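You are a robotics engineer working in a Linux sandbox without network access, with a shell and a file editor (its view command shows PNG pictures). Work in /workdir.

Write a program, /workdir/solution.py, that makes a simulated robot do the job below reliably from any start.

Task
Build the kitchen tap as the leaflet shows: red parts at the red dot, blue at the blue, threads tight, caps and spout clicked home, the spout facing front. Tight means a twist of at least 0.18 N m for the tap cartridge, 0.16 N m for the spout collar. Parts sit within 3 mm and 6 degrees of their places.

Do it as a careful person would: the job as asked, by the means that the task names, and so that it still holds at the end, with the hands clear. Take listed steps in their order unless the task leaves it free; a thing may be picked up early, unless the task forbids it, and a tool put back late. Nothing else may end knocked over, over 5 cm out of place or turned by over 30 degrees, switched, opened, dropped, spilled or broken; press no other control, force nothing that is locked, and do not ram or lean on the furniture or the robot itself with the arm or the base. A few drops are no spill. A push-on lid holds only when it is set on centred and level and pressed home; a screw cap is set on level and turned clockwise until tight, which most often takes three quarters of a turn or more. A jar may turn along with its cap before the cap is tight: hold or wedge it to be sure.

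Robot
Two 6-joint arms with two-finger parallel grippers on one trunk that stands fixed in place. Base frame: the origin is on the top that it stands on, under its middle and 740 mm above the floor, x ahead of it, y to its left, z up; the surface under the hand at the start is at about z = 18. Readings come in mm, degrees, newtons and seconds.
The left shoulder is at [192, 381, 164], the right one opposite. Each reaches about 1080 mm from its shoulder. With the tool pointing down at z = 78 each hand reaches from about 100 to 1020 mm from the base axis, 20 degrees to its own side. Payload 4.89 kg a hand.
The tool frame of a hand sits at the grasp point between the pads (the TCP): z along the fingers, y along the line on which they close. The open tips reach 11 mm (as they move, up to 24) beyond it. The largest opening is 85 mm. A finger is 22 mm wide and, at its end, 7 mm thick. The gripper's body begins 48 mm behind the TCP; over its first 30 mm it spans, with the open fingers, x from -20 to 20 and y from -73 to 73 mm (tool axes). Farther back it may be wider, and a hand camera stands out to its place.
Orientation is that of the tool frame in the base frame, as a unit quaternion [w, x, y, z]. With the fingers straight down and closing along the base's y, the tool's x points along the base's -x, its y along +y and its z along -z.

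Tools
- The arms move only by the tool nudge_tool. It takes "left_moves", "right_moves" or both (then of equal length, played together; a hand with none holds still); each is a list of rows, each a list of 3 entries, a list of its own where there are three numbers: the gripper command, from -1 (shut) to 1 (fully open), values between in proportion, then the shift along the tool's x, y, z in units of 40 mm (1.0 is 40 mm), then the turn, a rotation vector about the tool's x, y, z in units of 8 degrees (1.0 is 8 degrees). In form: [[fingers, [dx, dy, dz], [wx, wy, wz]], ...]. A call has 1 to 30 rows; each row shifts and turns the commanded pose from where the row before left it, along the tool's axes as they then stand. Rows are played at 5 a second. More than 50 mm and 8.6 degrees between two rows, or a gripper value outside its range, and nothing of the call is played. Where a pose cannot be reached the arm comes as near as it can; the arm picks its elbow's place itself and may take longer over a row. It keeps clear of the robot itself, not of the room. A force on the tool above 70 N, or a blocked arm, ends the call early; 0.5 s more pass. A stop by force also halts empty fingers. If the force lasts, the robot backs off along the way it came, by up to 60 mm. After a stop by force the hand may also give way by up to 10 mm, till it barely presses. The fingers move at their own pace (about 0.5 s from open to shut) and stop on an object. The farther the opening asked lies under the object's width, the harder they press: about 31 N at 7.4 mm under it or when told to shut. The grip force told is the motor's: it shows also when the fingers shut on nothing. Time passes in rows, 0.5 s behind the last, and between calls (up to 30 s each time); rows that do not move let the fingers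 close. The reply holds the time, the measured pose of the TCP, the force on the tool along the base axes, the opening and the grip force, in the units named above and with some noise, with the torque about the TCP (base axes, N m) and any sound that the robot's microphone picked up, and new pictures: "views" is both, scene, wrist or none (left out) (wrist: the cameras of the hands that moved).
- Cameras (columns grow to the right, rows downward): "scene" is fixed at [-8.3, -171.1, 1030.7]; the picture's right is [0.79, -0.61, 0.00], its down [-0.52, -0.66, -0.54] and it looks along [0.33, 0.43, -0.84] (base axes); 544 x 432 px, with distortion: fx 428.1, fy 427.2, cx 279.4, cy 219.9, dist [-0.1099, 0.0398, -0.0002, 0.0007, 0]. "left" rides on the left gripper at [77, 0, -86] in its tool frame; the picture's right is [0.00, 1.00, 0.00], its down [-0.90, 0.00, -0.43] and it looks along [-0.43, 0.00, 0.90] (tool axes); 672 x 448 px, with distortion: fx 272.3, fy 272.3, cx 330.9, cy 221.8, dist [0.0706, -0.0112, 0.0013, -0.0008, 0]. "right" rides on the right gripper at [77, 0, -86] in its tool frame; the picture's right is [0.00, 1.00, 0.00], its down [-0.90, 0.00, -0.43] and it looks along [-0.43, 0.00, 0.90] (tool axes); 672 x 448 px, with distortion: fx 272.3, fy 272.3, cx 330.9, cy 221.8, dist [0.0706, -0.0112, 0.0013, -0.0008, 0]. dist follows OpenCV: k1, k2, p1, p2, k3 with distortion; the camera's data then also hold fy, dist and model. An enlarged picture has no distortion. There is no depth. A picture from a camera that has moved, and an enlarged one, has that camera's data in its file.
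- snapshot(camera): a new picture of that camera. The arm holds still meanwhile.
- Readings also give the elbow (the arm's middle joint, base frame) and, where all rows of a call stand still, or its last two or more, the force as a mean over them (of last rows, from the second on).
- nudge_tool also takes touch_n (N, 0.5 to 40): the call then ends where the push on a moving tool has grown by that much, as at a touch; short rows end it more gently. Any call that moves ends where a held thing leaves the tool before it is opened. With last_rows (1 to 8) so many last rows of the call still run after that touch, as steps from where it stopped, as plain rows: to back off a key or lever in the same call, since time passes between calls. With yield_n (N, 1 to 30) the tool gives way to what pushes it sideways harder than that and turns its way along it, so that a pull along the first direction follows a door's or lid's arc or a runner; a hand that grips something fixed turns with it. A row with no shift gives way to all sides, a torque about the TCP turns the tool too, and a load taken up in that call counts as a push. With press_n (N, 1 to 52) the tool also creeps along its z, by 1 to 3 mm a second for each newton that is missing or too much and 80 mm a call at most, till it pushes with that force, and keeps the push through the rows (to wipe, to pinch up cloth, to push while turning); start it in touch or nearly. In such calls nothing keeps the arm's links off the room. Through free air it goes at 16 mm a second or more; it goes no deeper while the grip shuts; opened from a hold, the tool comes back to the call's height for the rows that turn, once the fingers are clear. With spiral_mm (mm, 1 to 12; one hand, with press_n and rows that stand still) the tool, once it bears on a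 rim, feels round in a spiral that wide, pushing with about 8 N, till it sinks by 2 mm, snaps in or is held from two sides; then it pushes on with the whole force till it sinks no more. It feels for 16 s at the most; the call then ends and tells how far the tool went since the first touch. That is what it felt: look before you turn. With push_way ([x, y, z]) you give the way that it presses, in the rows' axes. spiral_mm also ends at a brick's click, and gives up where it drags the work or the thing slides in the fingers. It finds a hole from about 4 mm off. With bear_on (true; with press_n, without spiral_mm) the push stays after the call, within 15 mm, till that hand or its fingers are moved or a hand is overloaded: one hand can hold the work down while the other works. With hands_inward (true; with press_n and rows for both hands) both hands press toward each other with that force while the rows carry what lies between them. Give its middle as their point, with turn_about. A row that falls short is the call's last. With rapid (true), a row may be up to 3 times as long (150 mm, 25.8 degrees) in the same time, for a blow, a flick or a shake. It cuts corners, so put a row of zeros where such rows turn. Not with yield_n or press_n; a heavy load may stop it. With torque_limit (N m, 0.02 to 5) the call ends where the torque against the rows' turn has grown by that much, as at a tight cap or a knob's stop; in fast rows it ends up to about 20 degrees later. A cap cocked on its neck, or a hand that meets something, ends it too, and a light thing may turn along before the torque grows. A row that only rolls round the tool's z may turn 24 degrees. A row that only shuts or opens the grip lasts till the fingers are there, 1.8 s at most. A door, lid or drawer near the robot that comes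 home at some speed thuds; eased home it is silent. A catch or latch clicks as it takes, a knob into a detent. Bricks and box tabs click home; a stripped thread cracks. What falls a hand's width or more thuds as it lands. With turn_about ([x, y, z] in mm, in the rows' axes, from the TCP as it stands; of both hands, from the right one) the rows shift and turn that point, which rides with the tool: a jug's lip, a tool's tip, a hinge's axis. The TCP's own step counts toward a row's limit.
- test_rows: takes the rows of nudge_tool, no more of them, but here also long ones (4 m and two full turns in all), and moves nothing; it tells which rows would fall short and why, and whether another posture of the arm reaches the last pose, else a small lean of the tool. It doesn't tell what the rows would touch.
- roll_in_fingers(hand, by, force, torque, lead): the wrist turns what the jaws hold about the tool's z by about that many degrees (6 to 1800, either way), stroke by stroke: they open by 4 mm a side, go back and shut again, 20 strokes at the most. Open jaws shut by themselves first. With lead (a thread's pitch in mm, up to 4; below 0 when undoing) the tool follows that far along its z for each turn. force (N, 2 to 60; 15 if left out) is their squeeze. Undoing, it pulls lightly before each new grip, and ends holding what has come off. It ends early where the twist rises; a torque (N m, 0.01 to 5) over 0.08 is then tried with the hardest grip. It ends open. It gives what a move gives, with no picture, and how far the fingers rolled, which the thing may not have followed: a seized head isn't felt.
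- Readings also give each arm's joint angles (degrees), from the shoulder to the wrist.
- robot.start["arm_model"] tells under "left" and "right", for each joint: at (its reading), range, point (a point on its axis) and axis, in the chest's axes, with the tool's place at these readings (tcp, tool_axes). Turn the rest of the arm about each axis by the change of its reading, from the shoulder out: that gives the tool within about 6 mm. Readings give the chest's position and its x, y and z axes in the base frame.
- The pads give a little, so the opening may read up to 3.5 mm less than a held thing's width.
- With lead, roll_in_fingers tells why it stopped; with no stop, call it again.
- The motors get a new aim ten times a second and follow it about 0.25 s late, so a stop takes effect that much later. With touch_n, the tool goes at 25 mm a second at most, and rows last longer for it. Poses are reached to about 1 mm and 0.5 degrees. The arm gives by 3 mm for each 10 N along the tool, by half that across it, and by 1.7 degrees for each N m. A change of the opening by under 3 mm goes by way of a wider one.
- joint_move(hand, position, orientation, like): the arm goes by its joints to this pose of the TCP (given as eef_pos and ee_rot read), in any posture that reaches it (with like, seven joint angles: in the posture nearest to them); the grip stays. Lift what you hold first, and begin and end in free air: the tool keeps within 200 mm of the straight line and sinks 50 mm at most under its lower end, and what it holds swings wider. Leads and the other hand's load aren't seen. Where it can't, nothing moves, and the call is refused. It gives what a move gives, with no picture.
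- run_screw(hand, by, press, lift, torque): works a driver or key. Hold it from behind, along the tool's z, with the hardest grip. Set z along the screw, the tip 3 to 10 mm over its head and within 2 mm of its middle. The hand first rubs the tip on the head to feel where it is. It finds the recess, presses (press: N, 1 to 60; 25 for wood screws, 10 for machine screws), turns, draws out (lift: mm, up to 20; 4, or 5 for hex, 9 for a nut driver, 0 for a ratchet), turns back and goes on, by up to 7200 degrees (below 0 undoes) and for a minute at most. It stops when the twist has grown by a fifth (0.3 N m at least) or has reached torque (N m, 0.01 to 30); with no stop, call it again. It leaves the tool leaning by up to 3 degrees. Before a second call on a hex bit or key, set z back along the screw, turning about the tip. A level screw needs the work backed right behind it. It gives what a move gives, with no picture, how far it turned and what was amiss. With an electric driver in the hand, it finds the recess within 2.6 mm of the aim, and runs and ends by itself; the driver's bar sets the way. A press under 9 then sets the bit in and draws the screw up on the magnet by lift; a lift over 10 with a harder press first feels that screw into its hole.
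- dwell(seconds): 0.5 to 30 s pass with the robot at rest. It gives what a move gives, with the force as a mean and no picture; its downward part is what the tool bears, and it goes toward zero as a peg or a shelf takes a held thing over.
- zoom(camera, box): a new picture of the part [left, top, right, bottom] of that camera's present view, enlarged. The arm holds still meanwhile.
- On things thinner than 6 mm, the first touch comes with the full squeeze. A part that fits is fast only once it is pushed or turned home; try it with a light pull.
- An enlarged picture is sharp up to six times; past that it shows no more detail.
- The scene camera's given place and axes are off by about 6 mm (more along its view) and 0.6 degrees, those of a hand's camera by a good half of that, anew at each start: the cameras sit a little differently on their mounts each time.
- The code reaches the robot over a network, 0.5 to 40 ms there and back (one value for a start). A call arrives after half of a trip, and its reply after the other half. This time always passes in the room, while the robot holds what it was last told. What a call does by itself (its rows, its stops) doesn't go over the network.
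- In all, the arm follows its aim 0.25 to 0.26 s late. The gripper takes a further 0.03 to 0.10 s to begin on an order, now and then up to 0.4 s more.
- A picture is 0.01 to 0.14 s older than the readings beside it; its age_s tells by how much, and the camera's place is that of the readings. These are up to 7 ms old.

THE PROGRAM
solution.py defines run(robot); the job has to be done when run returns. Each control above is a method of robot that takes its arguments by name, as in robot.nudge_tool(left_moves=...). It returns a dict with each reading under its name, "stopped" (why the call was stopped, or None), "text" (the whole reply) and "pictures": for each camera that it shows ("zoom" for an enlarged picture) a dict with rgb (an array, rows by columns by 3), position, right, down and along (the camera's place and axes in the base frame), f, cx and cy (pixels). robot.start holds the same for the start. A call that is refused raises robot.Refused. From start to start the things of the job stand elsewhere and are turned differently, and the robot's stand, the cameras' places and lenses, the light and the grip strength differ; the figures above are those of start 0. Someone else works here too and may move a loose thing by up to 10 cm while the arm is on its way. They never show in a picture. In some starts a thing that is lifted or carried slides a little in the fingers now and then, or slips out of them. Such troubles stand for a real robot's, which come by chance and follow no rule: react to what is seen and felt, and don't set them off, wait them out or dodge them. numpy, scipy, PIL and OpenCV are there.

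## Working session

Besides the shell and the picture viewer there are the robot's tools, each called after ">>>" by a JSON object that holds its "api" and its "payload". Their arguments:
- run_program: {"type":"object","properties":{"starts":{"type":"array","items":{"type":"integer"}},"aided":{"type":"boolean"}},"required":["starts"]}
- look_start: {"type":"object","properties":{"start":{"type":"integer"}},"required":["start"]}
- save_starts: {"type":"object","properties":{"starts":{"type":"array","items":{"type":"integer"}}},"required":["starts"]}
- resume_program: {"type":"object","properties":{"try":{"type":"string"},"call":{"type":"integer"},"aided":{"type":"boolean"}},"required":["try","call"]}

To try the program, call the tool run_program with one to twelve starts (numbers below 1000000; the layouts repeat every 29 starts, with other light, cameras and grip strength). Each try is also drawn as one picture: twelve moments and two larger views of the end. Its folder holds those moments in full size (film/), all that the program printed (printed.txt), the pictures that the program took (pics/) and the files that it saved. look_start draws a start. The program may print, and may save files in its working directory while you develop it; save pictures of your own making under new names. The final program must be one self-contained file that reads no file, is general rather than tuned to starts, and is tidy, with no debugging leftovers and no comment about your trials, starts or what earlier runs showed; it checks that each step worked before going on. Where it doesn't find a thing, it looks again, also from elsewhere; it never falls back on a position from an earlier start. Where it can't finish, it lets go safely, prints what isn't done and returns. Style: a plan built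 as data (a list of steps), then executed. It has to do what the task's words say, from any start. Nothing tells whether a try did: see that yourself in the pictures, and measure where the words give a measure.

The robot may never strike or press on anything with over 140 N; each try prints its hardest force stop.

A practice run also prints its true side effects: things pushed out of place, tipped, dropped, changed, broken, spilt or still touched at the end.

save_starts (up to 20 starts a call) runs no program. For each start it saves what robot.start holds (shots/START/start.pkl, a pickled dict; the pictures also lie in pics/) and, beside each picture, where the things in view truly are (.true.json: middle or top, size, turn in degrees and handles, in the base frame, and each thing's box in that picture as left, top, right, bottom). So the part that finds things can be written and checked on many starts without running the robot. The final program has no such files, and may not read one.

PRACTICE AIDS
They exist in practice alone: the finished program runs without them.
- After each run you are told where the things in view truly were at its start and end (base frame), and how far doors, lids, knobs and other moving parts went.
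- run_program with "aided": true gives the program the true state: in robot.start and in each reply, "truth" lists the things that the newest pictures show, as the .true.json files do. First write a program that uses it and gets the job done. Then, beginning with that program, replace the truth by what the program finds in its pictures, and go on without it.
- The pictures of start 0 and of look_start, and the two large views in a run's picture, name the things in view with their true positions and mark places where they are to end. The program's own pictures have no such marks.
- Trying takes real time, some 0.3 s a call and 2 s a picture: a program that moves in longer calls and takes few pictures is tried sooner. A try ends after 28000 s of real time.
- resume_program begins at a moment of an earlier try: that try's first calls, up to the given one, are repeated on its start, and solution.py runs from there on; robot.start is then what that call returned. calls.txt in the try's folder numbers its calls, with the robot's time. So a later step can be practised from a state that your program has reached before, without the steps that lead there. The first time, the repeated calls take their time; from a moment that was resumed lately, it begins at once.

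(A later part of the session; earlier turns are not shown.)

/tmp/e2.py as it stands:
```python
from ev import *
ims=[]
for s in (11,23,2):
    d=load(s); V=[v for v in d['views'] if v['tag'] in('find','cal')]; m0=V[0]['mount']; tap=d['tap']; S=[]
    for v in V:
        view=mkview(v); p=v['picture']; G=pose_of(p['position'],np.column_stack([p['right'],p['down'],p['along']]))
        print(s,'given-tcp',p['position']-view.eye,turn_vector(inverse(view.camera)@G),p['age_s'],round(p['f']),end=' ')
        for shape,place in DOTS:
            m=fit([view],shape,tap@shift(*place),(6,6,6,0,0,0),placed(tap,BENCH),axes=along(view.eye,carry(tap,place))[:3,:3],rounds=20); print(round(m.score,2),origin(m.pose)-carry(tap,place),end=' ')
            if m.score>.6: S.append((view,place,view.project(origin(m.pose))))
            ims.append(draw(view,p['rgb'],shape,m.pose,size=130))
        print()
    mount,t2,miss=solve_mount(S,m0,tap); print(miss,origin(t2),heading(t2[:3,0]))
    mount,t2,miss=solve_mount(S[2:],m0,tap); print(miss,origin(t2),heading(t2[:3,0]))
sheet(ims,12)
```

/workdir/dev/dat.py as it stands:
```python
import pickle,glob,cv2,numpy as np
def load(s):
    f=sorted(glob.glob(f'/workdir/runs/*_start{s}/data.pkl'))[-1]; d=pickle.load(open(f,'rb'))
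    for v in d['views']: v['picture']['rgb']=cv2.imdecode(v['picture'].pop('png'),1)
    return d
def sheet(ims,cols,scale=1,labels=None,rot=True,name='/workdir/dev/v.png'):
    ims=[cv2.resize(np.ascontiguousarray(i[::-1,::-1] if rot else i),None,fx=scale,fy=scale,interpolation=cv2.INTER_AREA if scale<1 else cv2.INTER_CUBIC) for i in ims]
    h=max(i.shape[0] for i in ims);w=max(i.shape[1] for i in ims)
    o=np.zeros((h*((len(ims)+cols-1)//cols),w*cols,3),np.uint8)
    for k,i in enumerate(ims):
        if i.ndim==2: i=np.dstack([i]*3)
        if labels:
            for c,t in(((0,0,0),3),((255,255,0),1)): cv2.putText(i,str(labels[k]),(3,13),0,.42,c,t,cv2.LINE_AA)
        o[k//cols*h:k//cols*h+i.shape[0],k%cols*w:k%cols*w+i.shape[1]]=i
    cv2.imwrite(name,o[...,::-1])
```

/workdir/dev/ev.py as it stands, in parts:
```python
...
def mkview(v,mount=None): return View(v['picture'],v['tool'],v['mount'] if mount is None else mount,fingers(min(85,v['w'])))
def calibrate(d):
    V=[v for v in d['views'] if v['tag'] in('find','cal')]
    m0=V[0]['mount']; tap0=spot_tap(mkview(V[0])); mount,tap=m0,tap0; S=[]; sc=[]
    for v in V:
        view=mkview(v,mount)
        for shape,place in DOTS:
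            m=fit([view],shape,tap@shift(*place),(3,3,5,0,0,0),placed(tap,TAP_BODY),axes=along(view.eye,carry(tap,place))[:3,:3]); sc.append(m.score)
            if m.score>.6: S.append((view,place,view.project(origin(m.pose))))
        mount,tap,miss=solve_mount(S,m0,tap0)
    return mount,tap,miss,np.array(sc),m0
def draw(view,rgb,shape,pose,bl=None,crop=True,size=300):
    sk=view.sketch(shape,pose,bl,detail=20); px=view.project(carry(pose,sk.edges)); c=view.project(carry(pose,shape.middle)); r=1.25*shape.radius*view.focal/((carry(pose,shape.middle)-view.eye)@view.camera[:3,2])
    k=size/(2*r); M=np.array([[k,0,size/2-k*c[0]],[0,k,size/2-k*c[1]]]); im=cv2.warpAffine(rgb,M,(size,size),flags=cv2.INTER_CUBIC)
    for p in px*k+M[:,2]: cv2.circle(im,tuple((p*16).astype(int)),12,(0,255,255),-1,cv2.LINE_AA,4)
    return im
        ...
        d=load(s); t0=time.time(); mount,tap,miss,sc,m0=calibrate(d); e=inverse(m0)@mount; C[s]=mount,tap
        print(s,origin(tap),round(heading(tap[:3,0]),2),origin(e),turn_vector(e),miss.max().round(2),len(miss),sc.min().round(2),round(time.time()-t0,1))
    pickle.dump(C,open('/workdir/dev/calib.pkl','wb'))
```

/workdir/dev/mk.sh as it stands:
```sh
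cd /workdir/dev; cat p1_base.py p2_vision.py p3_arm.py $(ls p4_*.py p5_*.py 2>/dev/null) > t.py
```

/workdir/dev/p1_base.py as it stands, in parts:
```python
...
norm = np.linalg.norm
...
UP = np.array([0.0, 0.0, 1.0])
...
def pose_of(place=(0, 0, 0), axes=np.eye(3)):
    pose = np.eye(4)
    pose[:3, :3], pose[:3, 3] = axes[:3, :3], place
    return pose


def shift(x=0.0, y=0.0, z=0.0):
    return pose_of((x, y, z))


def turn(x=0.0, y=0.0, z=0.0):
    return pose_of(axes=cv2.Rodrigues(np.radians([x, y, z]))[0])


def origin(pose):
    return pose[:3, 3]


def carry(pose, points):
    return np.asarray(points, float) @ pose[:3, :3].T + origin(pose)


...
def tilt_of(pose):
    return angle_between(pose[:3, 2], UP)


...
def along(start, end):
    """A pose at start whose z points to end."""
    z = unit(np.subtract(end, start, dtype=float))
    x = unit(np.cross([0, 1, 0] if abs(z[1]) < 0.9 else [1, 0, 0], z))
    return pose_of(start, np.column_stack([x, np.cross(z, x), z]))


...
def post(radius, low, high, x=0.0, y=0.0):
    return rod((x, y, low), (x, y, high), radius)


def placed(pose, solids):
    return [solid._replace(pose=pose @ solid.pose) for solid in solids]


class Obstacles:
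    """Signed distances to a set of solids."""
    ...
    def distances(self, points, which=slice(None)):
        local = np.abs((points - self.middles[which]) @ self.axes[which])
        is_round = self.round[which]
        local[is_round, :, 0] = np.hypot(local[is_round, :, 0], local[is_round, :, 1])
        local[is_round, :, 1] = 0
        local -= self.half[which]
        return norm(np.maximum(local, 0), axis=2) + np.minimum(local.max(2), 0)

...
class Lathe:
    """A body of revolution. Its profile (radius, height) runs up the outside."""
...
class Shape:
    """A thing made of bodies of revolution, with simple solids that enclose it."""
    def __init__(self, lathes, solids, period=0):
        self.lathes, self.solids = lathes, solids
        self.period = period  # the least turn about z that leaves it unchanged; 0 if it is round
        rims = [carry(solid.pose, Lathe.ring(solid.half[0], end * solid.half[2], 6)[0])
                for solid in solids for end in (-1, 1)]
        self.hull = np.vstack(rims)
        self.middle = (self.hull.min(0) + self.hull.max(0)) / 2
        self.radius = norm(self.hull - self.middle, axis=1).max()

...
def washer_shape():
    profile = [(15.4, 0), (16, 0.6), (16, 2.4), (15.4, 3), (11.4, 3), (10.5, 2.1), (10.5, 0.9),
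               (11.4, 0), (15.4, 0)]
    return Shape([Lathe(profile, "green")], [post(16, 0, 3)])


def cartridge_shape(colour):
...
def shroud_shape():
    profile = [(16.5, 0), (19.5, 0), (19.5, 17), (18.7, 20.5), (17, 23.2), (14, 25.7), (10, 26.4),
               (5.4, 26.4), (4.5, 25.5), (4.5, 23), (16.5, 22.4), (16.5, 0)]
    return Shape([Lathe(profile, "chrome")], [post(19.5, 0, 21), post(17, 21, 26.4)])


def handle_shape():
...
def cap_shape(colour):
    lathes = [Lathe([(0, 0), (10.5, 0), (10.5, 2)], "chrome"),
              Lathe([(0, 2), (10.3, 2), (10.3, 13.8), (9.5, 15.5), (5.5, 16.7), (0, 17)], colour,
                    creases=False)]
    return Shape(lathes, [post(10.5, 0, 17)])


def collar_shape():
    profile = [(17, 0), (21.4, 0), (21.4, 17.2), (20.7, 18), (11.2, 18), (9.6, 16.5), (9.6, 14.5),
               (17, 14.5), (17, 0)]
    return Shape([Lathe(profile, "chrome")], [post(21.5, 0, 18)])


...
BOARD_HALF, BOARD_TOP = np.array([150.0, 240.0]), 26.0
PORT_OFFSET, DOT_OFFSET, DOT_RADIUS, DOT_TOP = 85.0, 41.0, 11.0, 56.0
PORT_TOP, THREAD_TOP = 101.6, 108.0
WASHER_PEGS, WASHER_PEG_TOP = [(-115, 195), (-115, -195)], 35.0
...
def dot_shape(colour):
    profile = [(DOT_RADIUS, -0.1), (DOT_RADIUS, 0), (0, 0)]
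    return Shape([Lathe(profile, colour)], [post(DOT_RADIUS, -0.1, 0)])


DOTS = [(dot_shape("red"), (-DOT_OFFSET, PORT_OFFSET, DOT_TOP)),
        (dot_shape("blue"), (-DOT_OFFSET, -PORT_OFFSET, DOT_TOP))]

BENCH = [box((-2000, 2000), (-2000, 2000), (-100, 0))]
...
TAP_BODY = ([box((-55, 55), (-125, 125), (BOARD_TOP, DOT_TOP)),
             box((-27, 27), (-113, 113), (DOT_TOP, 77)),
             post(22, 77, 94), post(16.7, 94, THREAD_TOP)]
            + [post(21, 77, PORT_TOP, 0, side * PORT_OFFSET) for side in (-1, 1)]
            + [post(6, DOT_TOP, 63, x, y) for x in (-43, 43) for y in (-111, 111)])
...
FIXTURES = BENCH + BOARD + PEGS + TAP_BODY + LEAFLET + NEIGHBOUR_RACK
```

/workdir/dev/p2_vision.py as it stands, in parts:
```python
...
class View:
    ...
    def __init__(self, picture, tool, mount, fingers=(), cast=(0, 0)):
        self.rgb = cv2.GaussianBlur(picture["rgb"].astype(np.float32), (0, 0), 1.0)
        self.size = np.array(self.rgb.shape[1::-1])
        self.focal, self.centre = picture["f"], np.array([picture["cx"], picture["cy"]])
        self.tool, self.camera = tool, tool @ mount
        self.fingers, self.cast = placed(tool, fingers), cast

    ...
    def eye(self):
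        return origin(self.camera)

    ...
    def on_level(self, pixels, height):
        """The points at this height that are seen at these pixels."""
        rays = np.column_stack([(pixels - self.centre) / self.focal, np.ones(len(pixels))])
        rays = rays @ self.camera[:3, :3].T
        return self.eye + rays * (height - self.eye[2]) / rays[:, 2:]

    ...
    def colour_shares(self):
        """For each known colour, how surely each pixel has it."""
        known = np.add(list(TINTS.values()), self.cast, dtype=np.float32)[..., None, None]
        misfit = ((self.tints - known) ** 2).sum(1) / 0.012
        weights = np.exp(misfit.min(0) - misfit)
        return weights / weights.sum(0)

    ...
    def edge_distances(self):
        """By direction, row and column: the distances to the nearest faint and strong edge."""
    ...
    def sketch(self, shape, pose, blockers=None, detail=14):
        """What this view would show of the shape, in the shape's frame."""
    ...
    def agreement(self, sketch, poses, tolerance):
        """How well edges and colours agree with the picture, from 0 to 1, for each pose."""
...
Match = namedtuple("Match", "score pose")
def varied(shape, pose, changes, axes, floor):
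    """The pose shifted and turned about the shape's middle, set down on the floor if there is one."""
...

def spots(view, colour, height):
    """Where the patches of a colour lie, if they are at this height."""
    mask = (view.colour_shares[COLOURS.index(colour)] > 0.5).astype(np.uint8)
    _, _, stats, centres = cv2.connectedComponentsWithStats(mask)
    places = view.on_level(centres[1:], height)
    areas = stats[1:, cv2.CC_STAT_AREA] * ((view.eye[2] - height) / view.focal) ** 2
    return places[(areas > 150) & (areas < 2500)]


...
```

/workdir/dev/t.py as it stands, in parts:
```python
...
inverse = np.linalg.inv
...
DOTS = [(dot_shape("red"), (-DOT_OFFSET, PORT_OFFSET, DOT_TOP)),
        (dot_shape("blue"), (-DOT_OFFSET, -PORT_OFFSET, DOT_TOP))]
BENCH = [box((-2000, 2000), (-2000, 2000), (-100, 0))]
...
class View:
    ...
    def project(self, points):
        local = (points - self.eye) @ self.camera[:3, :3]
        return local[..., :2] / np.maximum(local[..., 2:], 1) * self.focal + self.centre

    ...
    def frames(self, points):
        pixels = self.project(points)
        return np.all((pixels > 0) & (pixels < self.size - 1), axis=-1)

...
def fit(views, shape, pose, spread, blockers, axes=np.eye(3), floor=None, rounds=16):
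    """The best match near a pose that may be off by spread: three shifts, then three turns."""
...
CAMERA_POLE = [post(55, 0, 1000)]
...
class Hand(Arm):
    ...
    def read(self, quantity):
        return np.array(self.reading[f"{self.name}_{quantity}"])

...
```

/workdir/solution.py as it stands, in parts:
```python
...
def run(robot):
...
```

View /workdir/dev/v.png

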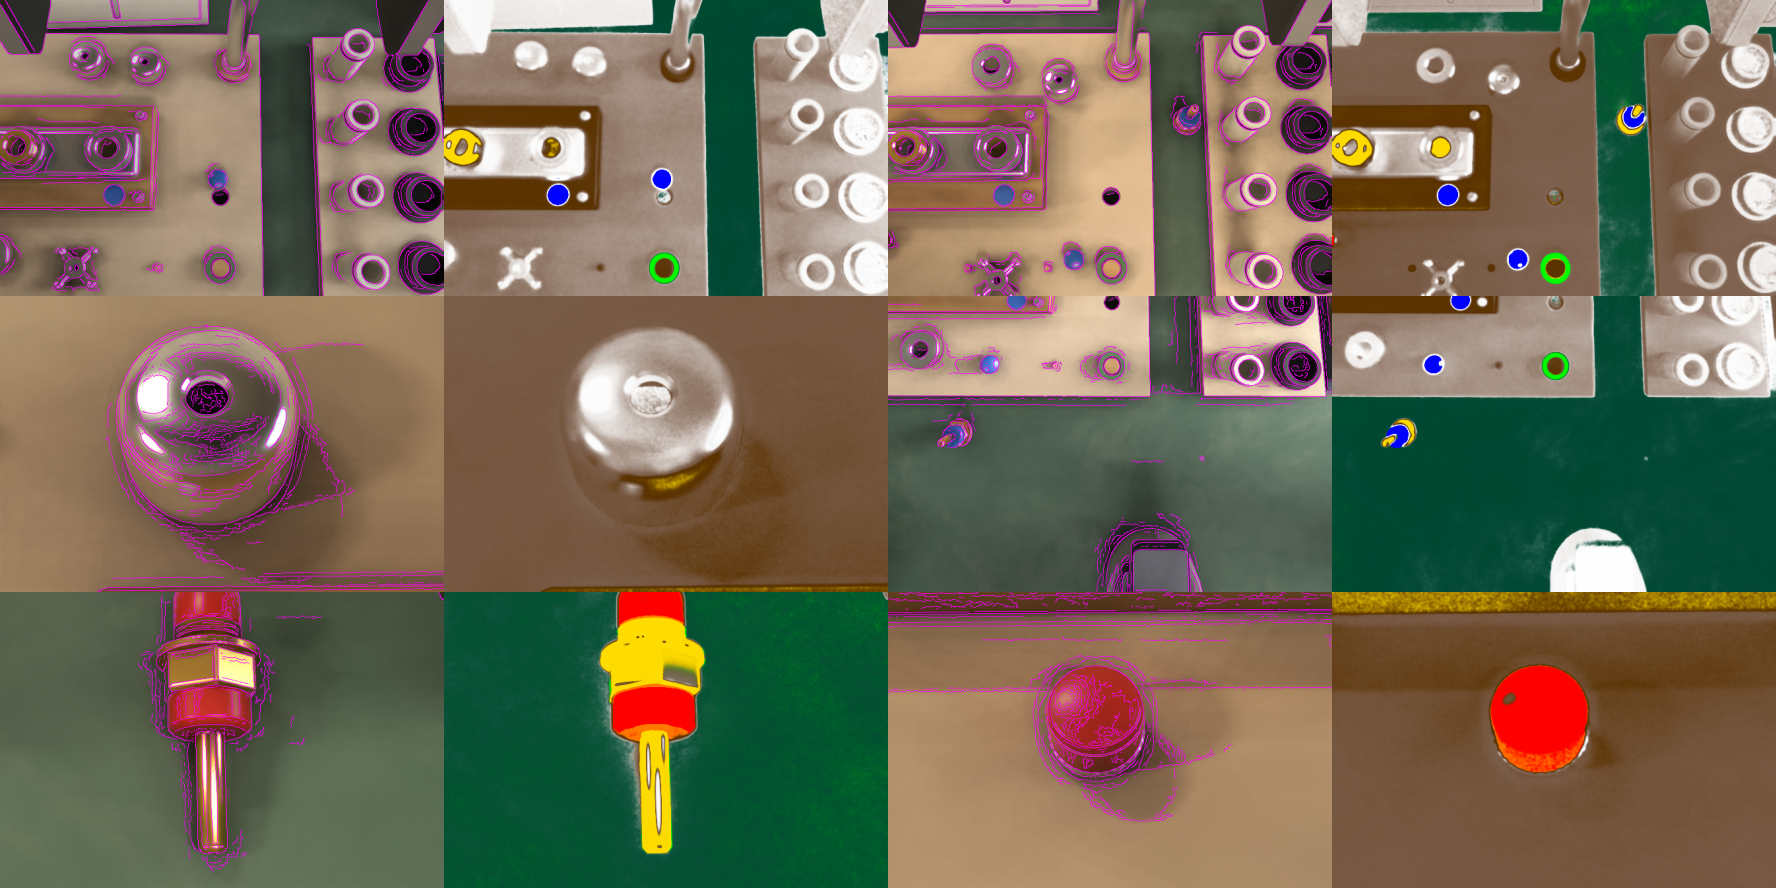

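```bash
cd /workdir/dev; python3 - < /tmp/e2.py
```

```text
11 given-tcp [-0.59 -0.07  0.08] [-0.03  0.02 -0.  ] 0.042 439 0.92 [  1.51   1.98 -14.25] 0.93 [-0.44  1.29  0.52] 
11 given-tcp [-0.82 -0.22  0.19] [ 0.03  0.02 -0.05] 0.02 711 0.98 [ 2.7   2.02 -2.19] 0.93 [ 1.83  0.57 -1.02] 
11 given-tcp [ 0.26  0.37 -0.1 ] [-0.1   0.02  0.01] 0.043 554 0.99 [-0.32  4.19 -1.24] 0.92 [-0.69  2.49 -0.72] 
11 given-tcp [-0.01  0.48 -0.03] [-0.08 -0.    0.09] 0.043 690 0.96 [0.24 1.43 2.12] 0.96 [0.81 1.57 1.43] 
11 given-tcp [-0.34 -0.57  0.23] [0.09 0.03 0.01] 0.022 694 0.96 [ 2.32 -0.08  1.67] 0.95 [1.13 0.89 2.34] 
11 given-tcp [-0.63  0.1  -0.06] [-0.02 -0.05 -0.05] 0.045 551 1.0 [ 1.93 -1.97 -1.3 ] 0.92 [ 1.75 -7.61 -4.7 ] 
[0.27 0.41 0.14 0.16 0.08 0.08 0.12 0.07 0.13 0.42 0.19 0.4 ] [347.8  239.77  -0.05] -0.21533133966464066
[0.11 0.08 0.14 0.06 0.13 0.08 0.04 0.29 0.22 0.38] [347.85 239.68  -0.06] -0.3544017734125791
23 given-tcp [-0.21 -0.19  0.16] [-0.03 -0.04 -0.01] 0.027 437 0.93 [  4.9   -1.93 -20.77] 0.92 [ 3.69 -4.11 -4.92] 
23 given-tcp [-0.44 -0.    0.53] [-0.01 -0.02  0.04] 0.042 719 0.99 [ 3.96  1.48 -4.19] 0.93 [ 4.79 -0.   -1.38] 
23 given-tcp [ 0.34 -0.44  0.15] [ 0.04 -0.01 -0.02] 0.025 547 0.98 [ 1.58  9.41 -4.54] 0.92 [0.77 4.32 1.15] 
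23 given-tcp [ 0.69 -0.1  -0.29] [ 0.02 -0.04  0.02] 0.043 694 0.97 [1.95 1.19 2.91] 0.96 [3.11 2.52 2.75] 
23 given-tcp [ 0.1   0.38 -0.04] [0.03 0.01 0.02] 0.016 690 0.94 [ 4.91 -2.29  0.98] 0.92 [ 2.88 -1.29  3.88] 
23 given-tcp [0.17 0.86 0.18] [-0.01  0.07  0.04] 0.021 551 0.99 [ 1.82 -4.86 -2.29] 0.86 [ 1.67 -9.12 -2.94] 
[0.22 0.47 0.12 0.21 0.25 0.05 0.34 0.08 0.27 0.29 0.19 0.36] [347.93 239.85   0.34] -0.10730331999065067
[0.13 0.09 0.32 0.01 0.23 0.05 0.44 0.19 0.13 0.37] [347.95 239.81   0.22] -0.1841018031246077
2 given-tcp [-0.17 -0.18 -0.18] [ 0.    0.09 -0.08] 0.097 439 0.91 [-4.64  2.01 -4.7 ] 0.96 [ -6.51   0.4  -10.3 ] 
2 given-tcp [-0.28  0.2  -0.45] [-0.06 -0.02 -0.02] 0.097 715 0.98 [-4.47  1.17 -0.3 ] 0.95 [-5.52  0.6   0.04] 
2 given-tcp [0.39 0.74 0.12] [0.05 0.07 0.06] 0.12 551 0.97 [-1.31 -3.27 -3.28] 0.96 [-2.24 -3.44 -3.15] 
2 given-tcp [-0.17 -0.25 -0.18] [-0.06 -0.   -0.08] 0.116 554 1.0 [ 0.53  3.95 -4.64] 0.89 [-0.72  2.02 -4.91] 
[0.71 0.56 0.03 0.01 0.21 0.17 0.06 0.07] [347.97 439.94   0.74] -0.1125016187608828
[0.05 0.06 0.1  0.1  0.08 0.07] [347.96 439.73   0.78] -0.5308305272660153
```

```bash
cd /workdir/dev; cat > /tmp/e3.py <<'E'
from ev import *
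for s in (3,5,6,7,11,23,26,1,2,10,28):
    d=load(s); V=[v for v in d['views'] if v['tag'] in('find','cal','survey')]; m0=V[0]['mount']; tap=d['tap']; S=[]
    for v in V:
        view=mkview(v); p=v['picture']; G=pose_of(p['position'],Rotation.from_matrix(np.column_stack([p['right'],p['down'],p['along']])).as_matrix())
        for shape,place in DOTS:
            if not view.frames(carry(tap,place)+np.array([[15,15,0],[-15,-15,0]])).all(): continue
            m=fit([view],shape,tap@shift(*place),(6,6,6,0,0,0),placed(tap,BENCH),axes=along(view.eye,carry(tap,place))[:3,:3],rounds=20)
            if m.score>.85: S.append((view.camera,G,place,(view.project(origin(m.pose))-view.centre),view.focal))
    for b,ex in((0,[0,0,0]),(1,[0,0,0]),(0,[1,0,0]),(0,[1,1,1]),(1,[1,1,1])):
        def ms(x):
            o=[]
            for r in S:
                P=carry(inverse(r[b]@shift(*x[:3])@turn(*x[3:6]))@tap@shift(*x[6:9])@turn(z=x[9]),r[2]); u=(r[3]+x[12]*ex[2])/r[4]; o.append(P[:2]-u*(1+ex[0]*x[10]/100+ex[1]*x[11]/100*(u@u))*P[2])
            return np.array(o)
        x=least_squares(lambda x:np.r_[ms(x).ravel(),x*1e-3],np.zeros(13)).x
        print(s,len(S),b,ex,'rms %.2f'%ms(x).std(),x)
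E
python3 - < /tmp/e3.py
```

```text
3 14 0 [0, 0, 0] rms 0.09 [ 3.61 -1.91  0.23 -0.17 -0.29 -0.05 -0.1   0.1   0.13  0.07  0.    0.    0.  ]
3 14 1 [0, 0, 0] rms 0.14 [ 2.92 -2.39 -1.16 -0.19 -0.2  -0.02 -0.52 -0.31  0.88  0.03  0.    0.    0.  ]
3 14 0 [1, 0, 0] rms 0.09 [ 3.58 -1.95  0.48 -0.18 -0.29 -0.05 -0.11  0.1   0.14  0.07  0.09  0.    0.  ]
3 14 0 [1, 1, 1] rms 0.09 [ 3.61 -1.93  0.5  -0.16 -0.31 -0.04 -0.11  0.09  0.14  0.06  0.11 -0.1   0.18]
3 14 1 [1, 1, 1] rms 0.11 [ 2.93 -2.42 -0.41 -0.14 -0.26 -0.01 -0.54 -0.34  0.91  0.02  0.3  -0.15  0.6 ]
5 14 0 [0, 0, 0] rms 0.10 [-5.36  1.41  1.63 -0.61 -0.09 -0.12  0.14  0.05  0.11  0.04  0.    0.    0.  ]
5 14 1 [0, 0, 0] rms 0.11 [-5.09  0.8   0.9  -0.57 -0.16 -0.01 -0.78 -0.11  0.71 -0.05  0.    0.    0.  ]
5 14 0 [1, 0, 0] rms 0.10 [-5.38  1.35  1.98 -0.62 -0.08 -0.12  0.13  0.05  0.12  0.04  0.13  0.    0.  ]
5 14 0 [1, 1, 1] rms 0.10 [-5.41  1.38  2.11 -0.62 -0.07 -0.12  0.14  0.06  0.12  0.04  0.07  1.   -0.05]
5 14 1 [1, 1, 1] rms 0.11 [-5.07  0.67  0.82 -0.6  -0.15 -0.02 -0.82 -0.12  0.71 -0.04  0.21 -2.23 -0.11]
6 14 0 [0, 0, 0] rms 0.20 [-0.08  0.57 10.29 -0.33  0.15  0.31  0.09 -0.06  0.43 -0.1   0.    0.    0.  ]
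6 14 1 [0, 0, 0] rms 0.15 [ 0.03  1.6   9.8  -0.27  0.14  0.17  0.28  0.09  1.08 -0.    0.    0.    0.  ]
6 14 0 [1, 0, 0] rms 0.20 [-0.08  0.56 10.32 -0.33  0.15  0.31  0.09 -0.06  0.44 -0.1   0.01  0.    0.  ]
6 14 0 [1, 1, 1] rms 0.16 [ 0.05  0.5   9.89 -0.27  0.06  0.33  0.03 -0.1   0.44 -0.1   0.31 -4.13  0.66]
6 14 1 [1, 1, 1] rms 0.11 [ 0.12  1.47  9.7  -0.23  0.07  0.19  0.2   0.05  1.1  -0.    0.42 -4.07  0.55]
7 11 0 [0, 0, 0] rms 0.17 [-0.28 -2.96  4.07  0.08 -0.06 -0.04  0.02 -0.22  0.28 -0.06  0.    0.    0.  ]
7 11 1 [0, 0, 0] rms 0.13 [ 0.18 -3.13  2.99  0.1   0.    0.02 -0.41  0.46  0.88 -0.1   0.    0.    0.  ]
7 11 0 [1, 0, 0] rms 0.17 [-0.25 -2.93  3.82  0.09 -0.07 -0.04  0.02 -0.22  0.27 -0.06 -0.09  0.    0.  ]
7 11 0 [1, 1, 1] rms 0.17 [-0.27 -2.89  3.82  0.1  -0.06 -0.05  0.04 -0.21  0.27 -0.07 -0.25  1.31  0.03]
7 11 1 [1, 1, 1] rms 0.12 [ 0.22 -3.14  3.24  0.12 -0.04  0.03 -0.43  0.43  0.91 -0.11  0.23 -1.03  0.3 ]
11 14 0 [0, 0, 0] rms 0.23 [-0.53 -3.89  0.62 -0.33 -0.14  0.02 -0.17 -0.29 -0.02 -0.28  0.    0.    0.  ]
11 14 1 [0, 0, 0] rms 0.25 [ 0.09 -3.07 -0.67 -0.23 -0.14 -0.16 -0.68  0.38  1.25 -0.12  0.    0.    0.  ]
11 14 0 [1, 0, 0] rms 0.23 [-0.52 -3.88  0.53 -0.33 -0.14  0.02 -0.16 -0.29 -0.02 -0.29 -0.03  0.    0.  ]
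11 14 0 [1, 1, 1] rms 0.17 [-0.32 -3.89  0.   -0.25 -0.26  0.04 -0.22 -0.35 -0.01 -0.29  0.36 -5.78  0.87]
11 14 1 [1, 1, 1] rms 0.19 [ 0.34 -3.05 -1.77 -0.14 -0.27 -0.14 -0.74  0.32  1.25 -0.12  0.33 -7.16  0.83]
23 14 0 [0, 0, 0] rms 0.23 [-2.2  -5.47 -1.09 -0.23  0.41  0.23 -0.08 -0.15  0.32 -0.06  0.    0.    0.  ]
23 14 1 [0, 0, 0] rms 0.18 [-2.47 -4.02 -1.44 -0.16  0.49  0.32  0.65 -0.11  1.18 -0.15  0.    0.    0.  ]
23 14 0 [1, 0, 0] rms 0.21 [-2.27 -5.62  0.02 -0.26  0.43  0.23 -0.11 -0.14  0.36 -0.06  0.4   0.    0.  ]
23 14 0 [1, 1, 1] rms 0.18 [-2.14 -5.73 -0.72 -0.25  0.38  0.24 -0.16 -0.15  0.37 -0.05  0.83 -7.08  0.22]
23 14 1 [1, 1, 1] rms 0.14 [-2.37 -4.16 -1.48 -0.14  0.44  0.34  0.59 -0.13  1.21 -0.14  0.58 -6.03  0.36]
26 14 0 [0, 0, 0] rms 0.22 [-2.03 -2.83  6.92 -0.01 -0.06  0.28  0.03 -0.12 -0.06 -0.15  0.    0.    0.  ]
26 14 1 [0, 0, 0] rms 0.19 [-1.67 -1.65  6.2  -0.02 -0.04  0.21  0.58  0.17  1.19 -0.02  0.    0.    0.  ]
26 14 0 [1, 0, 0] rms 0.19 [-2.14 -3.06  8.45 -0.06 -0.03  0.28 -0.02 -0.11 -0.   -0.14  0.57  0.    0.  ]
26 14 0 [1, 1, 1] rms 0.16 [-1.99 -3.1   7.8  -0.02 -0.1   0.29 -0.06 -0.15  0.01 -0.14  0.88 -5.14  0.4 ]
26 14 1 [1, 1, 1] rms 0.16 [-1.51 -1.68  5.37  0.02 -0.11  0.22  0.54  0.13  1.2  -0.02  0.26 -5.35  0.4 ]
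1 9 0 [0, 0, 0] rms 0.23 [-2.3  -2.07 -0.31 -0.15 -0.06  0.38  0.13  0.06  0.38 -0.03  0.    0.    0.  ]
1 9 1 [0, 0, 0] rms 0.11 [-2.85 -1.99 -1.42 -0.1  -0.11  0.3  -0.59 -0.42  1.08 -0.01  0.    0.    0.  ]
1 9 0 [1, 0, 0] rms 0.23 [-2.34 -2.01 -0.71 -0.13 -0.05  0.38  0.14  0.06  0.33 -0.03 -0.14  0.    0.  ]
1 9 0 [1, 1, 1] rms 0.22 [-2.33 -1.96 -0.83 -0.11 -0.07  0.37  0.15  0.05  0.33 -0.03 -0.17 -0.1   0.2 ]
1 9 1 [1, 1, 1] rms 0.02 [-2.69 -2.06 -0.41 -0.09 -0.17  0.28 -0.6  -0.42  1.22 -0.    0.29  0.55  0.33]
2 10 0 [0, 0, 0] rms 0.26 [-1.29  3.68 -0.36 -0.3   0.11 -0.19 -0.04 -0.15  0.66 -0.25  0.    0.    0.  ]
2 10 1 [0, 0, 0] rms 0.23 [-0.95  3.09 -1.4  -0.4   0.05 -0.28 -0.26  0.02  1.46 -0.12  0.    0.    0.  ]
2 10 0 [1, 0, 0] rms 0.26 [-1.21  3.56  0.42 -0.32  0.1  -0.2  -0.05 -0.16  0.73 -0.25  0.28  0.    0.  ]
2 10 0 [1, 1, 1] rms 0.25 [-1.2   3.68  0.14 -0.26  0.05 -0.22 -0.04 -0.17  0.74 -0.24  0.12  0.41  0.45]
2 10 1 [1, 1, 1] rms 0.20 [-0.9   2.95 -0.69 -0.38 -0.01 -0.33 -0.29 -0.01  1.64 -0.11  0.49 -1.98  0.51]
10 9 0 [0, 0, 0] rms 0.21 [ 0.17 -1.63 -3.18 -0.17 -0.43 -0.11  0.06 -0.01 -0.25  0.02  0.    0.    0.  ]
10 9 1 [0, 0, 0] rms 0.12 [-0.3  -0.3  -4.42  0.03 -0.46  0.19 -0.   -0.59  1.1  -0.26  0.    0.    0.  ]
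10 9 0 [1, 0, 0] rms 0.20 [-0.09 -1.44 -4.5  -0.14 -0.37 -0.1   0.08  0.   -0.37  0.03 -0.51  0.    0.  ]
10 9 0 [1, 1, 1] rms 0.09 [ 0.38 -0.29 -5.5   0.22 -0.59  0.17  0.15 -0.2  -0.47 -0.25 -1.11  2.58  1.35]
10 9 1 [1, 1, 1] rms 0.08 [-1.51 -0.81 -7.64 -0.19 -0.09 -0.14  0.05 -0.3   0.79  0.16 -1.79  3.95 -1.12]
28 10 0 [0, 0, 0] rms 0.18 [ 1.95 -0.59 -1.77 -0.19 -0.11 -0.18  0.13  0.05  0.71 -0.21  0.    0.    0.  ]
28 10 1 [0, 0, 0] rms 0.13 [ 1.31 -1.11 -2.   -0.31 -0.12 -0.29 -0.11 -0.58  0.91 -0.1   0.    0.    0.  ]
28 10 0 [1, 0, 0] rms 0.17 [ 1.88 -0.48 -2.55 -0.17 -0.09 -0.18  0.13  0.06  0.63 -0.21 -0.27  0.    0.  ]
28 10 0 [1, 1, 1] rms 0.14 [ 1.9  -0.27 -3.04 -0.07 -0.17 -0.21  0.16  0.02  0.63 -0.19 -0.58  1.18  0.7 ]
28 10 1 [1, 1, 1] rms 0.10 [ 1.41 -1.25 -0.95 -0.32 -0.16 -0.3  -0.12 -0.59  1.03 -0.1   0.38 -0.13  0.15]
```

```bash
cd /workdir/dev; python3 - <<'E'
s=open('p2_vision.py').read()
s=s.replace('''np.array([picture["cx"], picture["cy"]])''','''np.array([picture["cx"], picture["cy"]]) - 0.5''')
s=s.replace('''def spots(view''','''def likely_pixels(view, shape):
    """A grid of the pixels that have the shape's colours and edges of all directions near them."""
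    per_mm = view.focal / view.eye[2]
    stride, reach = max(1, round(2.2 * per_mm)), shape.radius * per_mm
    likely = view.edge_distances[:, ::stride, ::stride, 0].max(0) < 1.1 * reach
    for colour in shape.colours:
        share = view.colour_shares[colour, ::stride, ::stride]
        likely &= cv2.GaussianBlur(share, (0, 0), reach / stride / 2.5) > 0.1 / len(shape.colours)
    return np.argwhere(likely)[:, ::-1] * stride


def scan(view, shape, rests, station):
    """Rough matches for the shape lying, turned like one of the rests, on one of the floors."""
    pixels = likely_pixels(view, shape)
    for rest, floor in product(rests, FLOORS):
        pose = varied(shape, rest, np.zeros((1, 6)), np.eye(3), floor)[0]
        middle = carry(pose, shape.middle)
        places = view.on_level(pixels, middle[2])
        places = places[station.may_rest(places, floor)]
        for tile in np.unique(places // 70, axis=0):
            near = places[np.all(places // 70 == tile, axis=1)]
            poses = np.tile(pose, (len(near), 1, 1))
            poses[:, :3, 3] += near - middle
            edges, colours = view.agreement(view.sketch(shape, poses.mean(0), detail=8), poses, 2.0)
            scores = edges * np.minimum(1, 0.3 + colours)
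            for k in np.argsort(-scores)[:40]:
                yield Match(scores[k], poses[k]), floor


def search(views, shape, rests, station, most):
    """The best matches of the shape anywhere in the views, in different places."""
    rough = [found for view in views for found in scan(view, shape, rests, station)]
    matches, tried = [], []
    for match, floor in sorted(rough, key=lambda found: -found[0].score):
        middle = carry(match.pose, shape.middle)
        if len(tried) == most or match.score < 0.3:
            break
        if all(norm(middle - other) > shape.radius / 2 for other in tried):
            tried.append(middle)
            seen_in = [view for view in views if view.frames(middle)]
            matches.append(fit(seen_in, shape, match.pose, (2.5, 2.5, 0, 8, 8, 8), station.blockers,
                               floor=floor, rounds=12))
    return sorted(matches, key=lambda match: -match.score)


def spots(view''')
open('p2_vision.py','w').write(s)
s=open('p1_base.py').read()
s=s.replace('''        self.period = period ''','''        self.colours = {lathe.colour for lathe in lathes if np.ptp(lathe.profile[:, 1]) > 2.5}
        self.period = period ''')
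s=s.replace('''DOTS = [(dot_shape("red"), (-DOT_OFFSET, PORT_OFFSET, DOT_TOP)),
        (dot_shape("blue"), (-DOT_OFFSET, -PORT_OFFSET, DOT_TOP))]
''','''def thread_shape():
    profile = [(15.6, -0.1), (15.6, 0), (10.9, 0), (9.55, -1.7), (9.55, -3), (15.6, -0.1)]
    return Shape([Lathe(profile, "brass")], [post(15.6, -3, 0)])


LANDMARKS = [(dot_shape("red"), (-DOT_OFFSET, PORT_OFFSET, DOT_TOP)),
             (dot_shape("blue"), (-DOT_OFFSET, -PORT_OFFSET, DOT_TOP)),
             (thread_shape(), (0, 0, THREAD_TOP))]
FLOORS = (0.0, 18.0, BOARD_TOP, WASHER_PEG_TOP, DOT_TOP, 77.0)
''')
open('p1_base.py','w').write(s)
s=open('ev.py').read()
s=s.replace("in DOTS","in LANDMARKS").replace("placed(tap,TAP_BODY)","placed(tap,TAP_BODY[1:3]+TAP_BODY[4:])").replace("m.score>.6","m.score>.7").replace("sc.min().round(2)","sc[2::3]")
open('ev.py','w').write(s)
E
sh mk.sh; python3 ev.py
cat > ev2.py <<'E'
from ev import *
C=pickle.load(open('calib.pkl','rb'))
class St:
    def __init__(s,tap): s.tap=tap; s.blockers=placed(tap,FIXTURES)+CAMERA_POLE+[post(78,0,25,60,420),post(64,0,230,60,420)]; s.O=Obstacles(s.blockers)
    def may_rest(s,places,floor):
        l=carry(inverse(s.tap),places); k=(abs(l[:,1])<440)&(l[:,0]>-380)&(l[:,0]<160)
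        return k&(s.O.distances(places*[1,1,0]+(floor-.7)*UP).min(0)<.5)&(s.O.distances(places+3*UP).min(0)>0)
UPR=[np.eye(4)]
SH={'washer':(washer_shape(),UPR,2),'rcart':(cartridge_shape('red'),UPR+[turn(z=a)@turn(y=t) for a in range(0,360,12) for t in(100,77)],1),'shroud':(shroud_shape(),UPR,2),'handle':(handle_shape(),[turn(z=a) for a in range(0,90,10)],2),'rcap':(cap_shape('red'),UPR,1),'bcap':(cap_shape('blue'),UPR,1),'collar':(collar_shape(),UPR,1)}
SH['bcart']=(cartridge_shape('blue'),*SH['rcart'][1:])
NM=dict(washer='washer',rcart='cartr',bcart='cartr',shroud='shroud',handle='handle',rcap='cap',bcap='cap',collar='collar')
if __name__=='__main__':
  R={}
  for s in map(int,sys.argv[1:]):
    d=load(s); mount,tap=C[s]; st=St(tap); V=[mkview(v,mount) for v in d['views'] if v['tag']=='survey']; t0=time.time(); o=''
    for n,(shape,rests,cnt) in SH.items():
        ms=search(V,shape,rests,st,cnt+3); o+=f' {n}:'; R[s,n]=ms; fa=0
        for m in ms:
            c=carry(m.pose,shape.middle); th=min((t for t in d['truth'] if NM[n] in t['name']),key=lambda t:norm(c-t['centre'])); e=norm(c-th['centre'])
            if e<5: o+=' %.2f'%m.score+(f'(e{e:.1f})' if e>1.5 else '')+(f"(t{tilt_of(m.pose):.0f}/{th['tilt']})" if abs(tilt_of(m.pose)-th['tilt'])>4 else '')
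            else: fa=max(fa,m.score)
        o+=' x%.2f'%fa
    print(s,round(time.time()-t0),o)
  pickle.dump({k:[tuple(m) for m in v] for k,v in R.items()},open(f'/tmp/sv{sys.argv[1]}.pkl','wb'))
E
(OMP_NUM_THREADS=1 python3 ev2.py 1 2 3 5 6 & OMP_NUM_THREADS=1 python3 ev2.py 7 11 23 26 28; wait)
```

```text
1 [348.12 439.95   0.12] -0.15 [-2.11 -2.15 -0.46] [-0.13 -0.16  0.4 ] 0.54 11 [0.65 0.88 0.8  0.84] 1.1
2 [347.94 439.8    0.35] -0.34 [-1.27  3.91  0.04] [-0.18  0.07 -0.03] 0.61 11 [0.66 0.88 0.8  0.77] 1.0
3 [347.94 240.01   0.12] -0.11 [ 3.72 -1.74  0.1 ] [-0.11 -0.36  0.12] 0.22 17 [0.65 0.9  0.82 0.78 0.77 0.83] 1.5
5 [348.18 240.08   0.22] 0.09 [-5.16  1.5   1.48] [-0.58 -0.17 -0.2 ] 0.37 17 [0.68 0.9  0.86 0.82 0.79 0.76] 1.6
6 [348.08 239.93   0.21] 0.03 [-0.32  0.81 10.31] [-0.22  0.15  0.22] 0.57 18 [0.72 0.9  0.84 0.79 0.8  0.85] 1.7
7 [348.1  189.76   0.36] -0.2 [-0.14 -2.75  3.88] [ 0.12 -0.12  0.05] 0.7 15 [0.75 0.92 0.75 0.85 0.8 ] 1.3
8 [342.99 443.99   0.1 ] -0.13 [-0.17 -0.08  0.87] [0.2  0.48 0.07] 0.03 3 [0.71] 0.3
10 [348.07 439.92  -0.3 ] -0.32 [ 0.55 -0.63 -3.4 ] [ 0.08 -0.52  0.23] 0.67 10 [0.59 0.89 0.73 0.77] 1.1
11 [347.89 239.87  -0.09] -0.02 [-0.69 -3.08  0.49] [-0.14 -0.14 -0.24] 0.68 17 [0.69 0.88 0.78 0.78 0.77 0.77] 1.8
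13 [343.21 441.71   0.04] 0.37 [-0.12  0.03  0.41] [0.27 0.32 0.05] 0.02 3 [0.71] 0.3
20 [351.54 189.43   0.37] -0.07 [ 0.01 -0.71  3.76] [-0.39 -0.12 -0.02] 0.03 3 [0.7] 0.3
23 [347.97 239.91   0.39] -0.07 [-2.09 -4.94 -1.07] [-0.1   0.36  0.26] 0.63 16 [0.66 0.9  0.76 0.68 0.75 0.76] 1.6
26 [348.04 239.97  -0.22] -0.1 [-1.93 -2.67  7.01] [ 0.06 -0.13  0.23] 0.48 18 [0.71 0.92 0.83 0.79 0.8  0.82] 1.6
28 [348.04 440.03   0.57] -0.16 [ 1.96 -0.83 -1.74] [-0.18 -0.16 -0.26] 0.32 11 [0.65 0.91 0.82 0.78] 1.1
1 38  washer: 0.73 0.70(t4/0) x0.00 rcart: 0.68 x0.37 shroud: x0.66 handle: x0.50 rcap: 0.72(e2.0)(t8/0) x0.93 bcap: 0.93 x0.91 collar: 0.57(e4.8)(t12/0) x0.49 bcart: 0.69 x0.00
2 59  washer: 0.77 0.75 x0.00 rcart: 0.58 x0.34 shroud: 0.57(e2.0) x0.56 handle: 0.45(e2.1)(t21/0) x0.56 rcap: 0.79 x0.94 bcap: 0.92(e2.0)(t6/0) x0.95 collar: 0.57 x0.51 bcart: 0.71(e2.0) x0.00
3 43  washer: 0.76 0.74(e1.8)(t8/0) x0.00 rcart: 0.37 x0.00 shroud: x0.69 handle: 0.48 0.48 x0.30 rcap: 0.86 x0.97 bcap: 0.92 x0.97 collar: x0.50 bcart: 0.72 x0.00
5 41  washer: 0.77 0.77(t5/0) 0.76(e3.2)(t13/0) x0.00 rcart: 0.72 x0.00 shroud: 0.66 x0.73 handle: x0.55 rcap: 0.90(e1.6)(t5/0) x0.95 bcap: 0.87(t6/20) x0.98 collar: 0.65 x0.50 bcart: 0.42 x0.00
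6 39  washer: 0.75 0.73(e2.0)(t9/0) x0.00 rcart: 0.74 x0.31 shroud: 0.75 0.63 x0.56 handle: x0.52 rcap: 0.86 x0.97 bcap: 0.94(e1.6) x0.97 collar: x0.53 bcart: 0.76 x0.00
7 57  washer: 0.76 0.76(e1.8)(t8/0) x0.00 rcart: 0.68 x0.00 shroud: 0.63 x0.66 handle: 0.55(t4/0) x0.43 rcap: 0.87(e1.9)(t4/20) x0.95 bcap: 0.90 x0.97 collar: x0.70 bcart: 0.74 x0.00
11 65  washer: 0.78(e3.3)(t14/0) 0.76(e4.6)(t18/0) x0.00 rcart: 0.66 x0.36 shroud: 0.64 0.50(e1.7) x0.48 handle: 0.62 x0.53 rcap: 0.79 x0.95 bcap: 0.74(e1.7)(t12/24) x0.88 collar: 0.54(e3.7)(t16/0) x0.50 bcart: 0.39 x0.00
23 59  washer: 0.76(e4.4)(t18/0) 0.75(e3.6)(t15/0) x0.00 rcart: 0.59 x0.40 shroud: 0.49(e4.5)(t11/0) x0.67 handle: x0.54 rcap: 0.84 x0.91 bcap: 0.90 x0.94 collar: 0.64 x0.51 bcart: 0.68 x0.00
26 63  washer: 0.78(e2.7)(t11/0) 0.76 x0.00 rcart: 0.63 x0.25 shroud: 0.68 x0.78 handle: 0.55 x0.55 rcap: 0.74(t5/0) x0.87 bcap: 0.94(e1.7) x0.97 collar: 0.74(e2.1) x0.54 bcart: 0.65 x0.45
28 57  washer: 0.79(t6/0) 0.77 x0.00 rcart: 0.72 x0.32 shroud: 0.69(e2.4)(t5/0) 0.59(e2.7)(t8/0) x0.51 handle: 0.53(t5/0) x0.57 rcap: 0.91 x1.00 bcap: 0.86(e2.0)(t8/0) x0.97 collar: 0.68(e2.1)(t5/0) x0.51 bcart: 0.59 x0.35
```

```bash
cd /workdir/dev; cat > /tmp/e4.py <<'E'
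from ev2 import *
R=pickle.load(open('/tmp/sv1.pkl','rb')); ims=[];lab=[]
for s in (1,3,5):
    d=load(s); mount,tap=C[s]; vs=[v for v in d['views'] if v['tag']=='survey']; V=[mkview(v,mount) for v in vs]
    for n in('shroud','handle','collar'):
        for sc,p in R[s,n][:4]:
            k=min(range(4),key=lambda k:abs(V[k].project(origin(p))/V[k].size-.5).max()); ims.append(draw(V[k],vs[k]['picture']['rgb'],SH[n][0],p,size=190)); lab.append(f'{s} {n[:3]} {sc:.2f} z{p[2,3]:.0f}')
sheet(ims,8,labels=lab)
import cProfile,pstats
st=St(tap)
cProfile.run("[search(V,*SH[n][:2],st,4) for n in('handle','rcart','shroud')]",'/tmp/prof'); pstats.Stats('/tmp/prof').sort_stats('cumtime').print_stats(14)
E
OMP_NUM_THREADS=1 python3 - < /tmp/e4.py | tail -18
```

```text
   ncalls  tottime  percall  cumtime  percall filename:lineno(function)
        1    0.000    0.000   40.831   40.831 {built-in method builtins.exec}
        1    0.023    0.023   40.831   40.831 <string>:1(<module>)
        3    0.017    0.006   40.807   13.602 /workdir/dev/t.py:555(search)
    96875    0.501    0.000   40.025    0.000 /workdir/dev/t.py:537(scan)
     3383    0.076    0.000   18.588    0.005 /workdir/dev/t.py:457(sketch)
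     3383    0.083    0.000   12.932    0.004 /workdir/dev/t.py:245(edges)
     1704    0.134    0.000   12.610    0.007 /workdir/dev/ev2.py:5(may_rest)
     3538    3.536    0.001   12.417    0.004 /workdir/dev/t.py:119(distances)
    15671    1.975    0.000   10.112    0.001 /workdir/dev/t.py:192(edges)
   568500    9.458    0.000    9.458    0.000 {method 'reduce' of 'numpy.ufunc' objects}
     3487    0.687    0.000    7.689    0.002 /workdir/dev/t.py:468(agreement)
     3623    0.005    0.000    6.025    0.002 {method 'max' of 'numpy.ndarray' objects}
     3383    0.045    0.000    5.222    0.002 /workdir/dev/t.py:251(faces)
```

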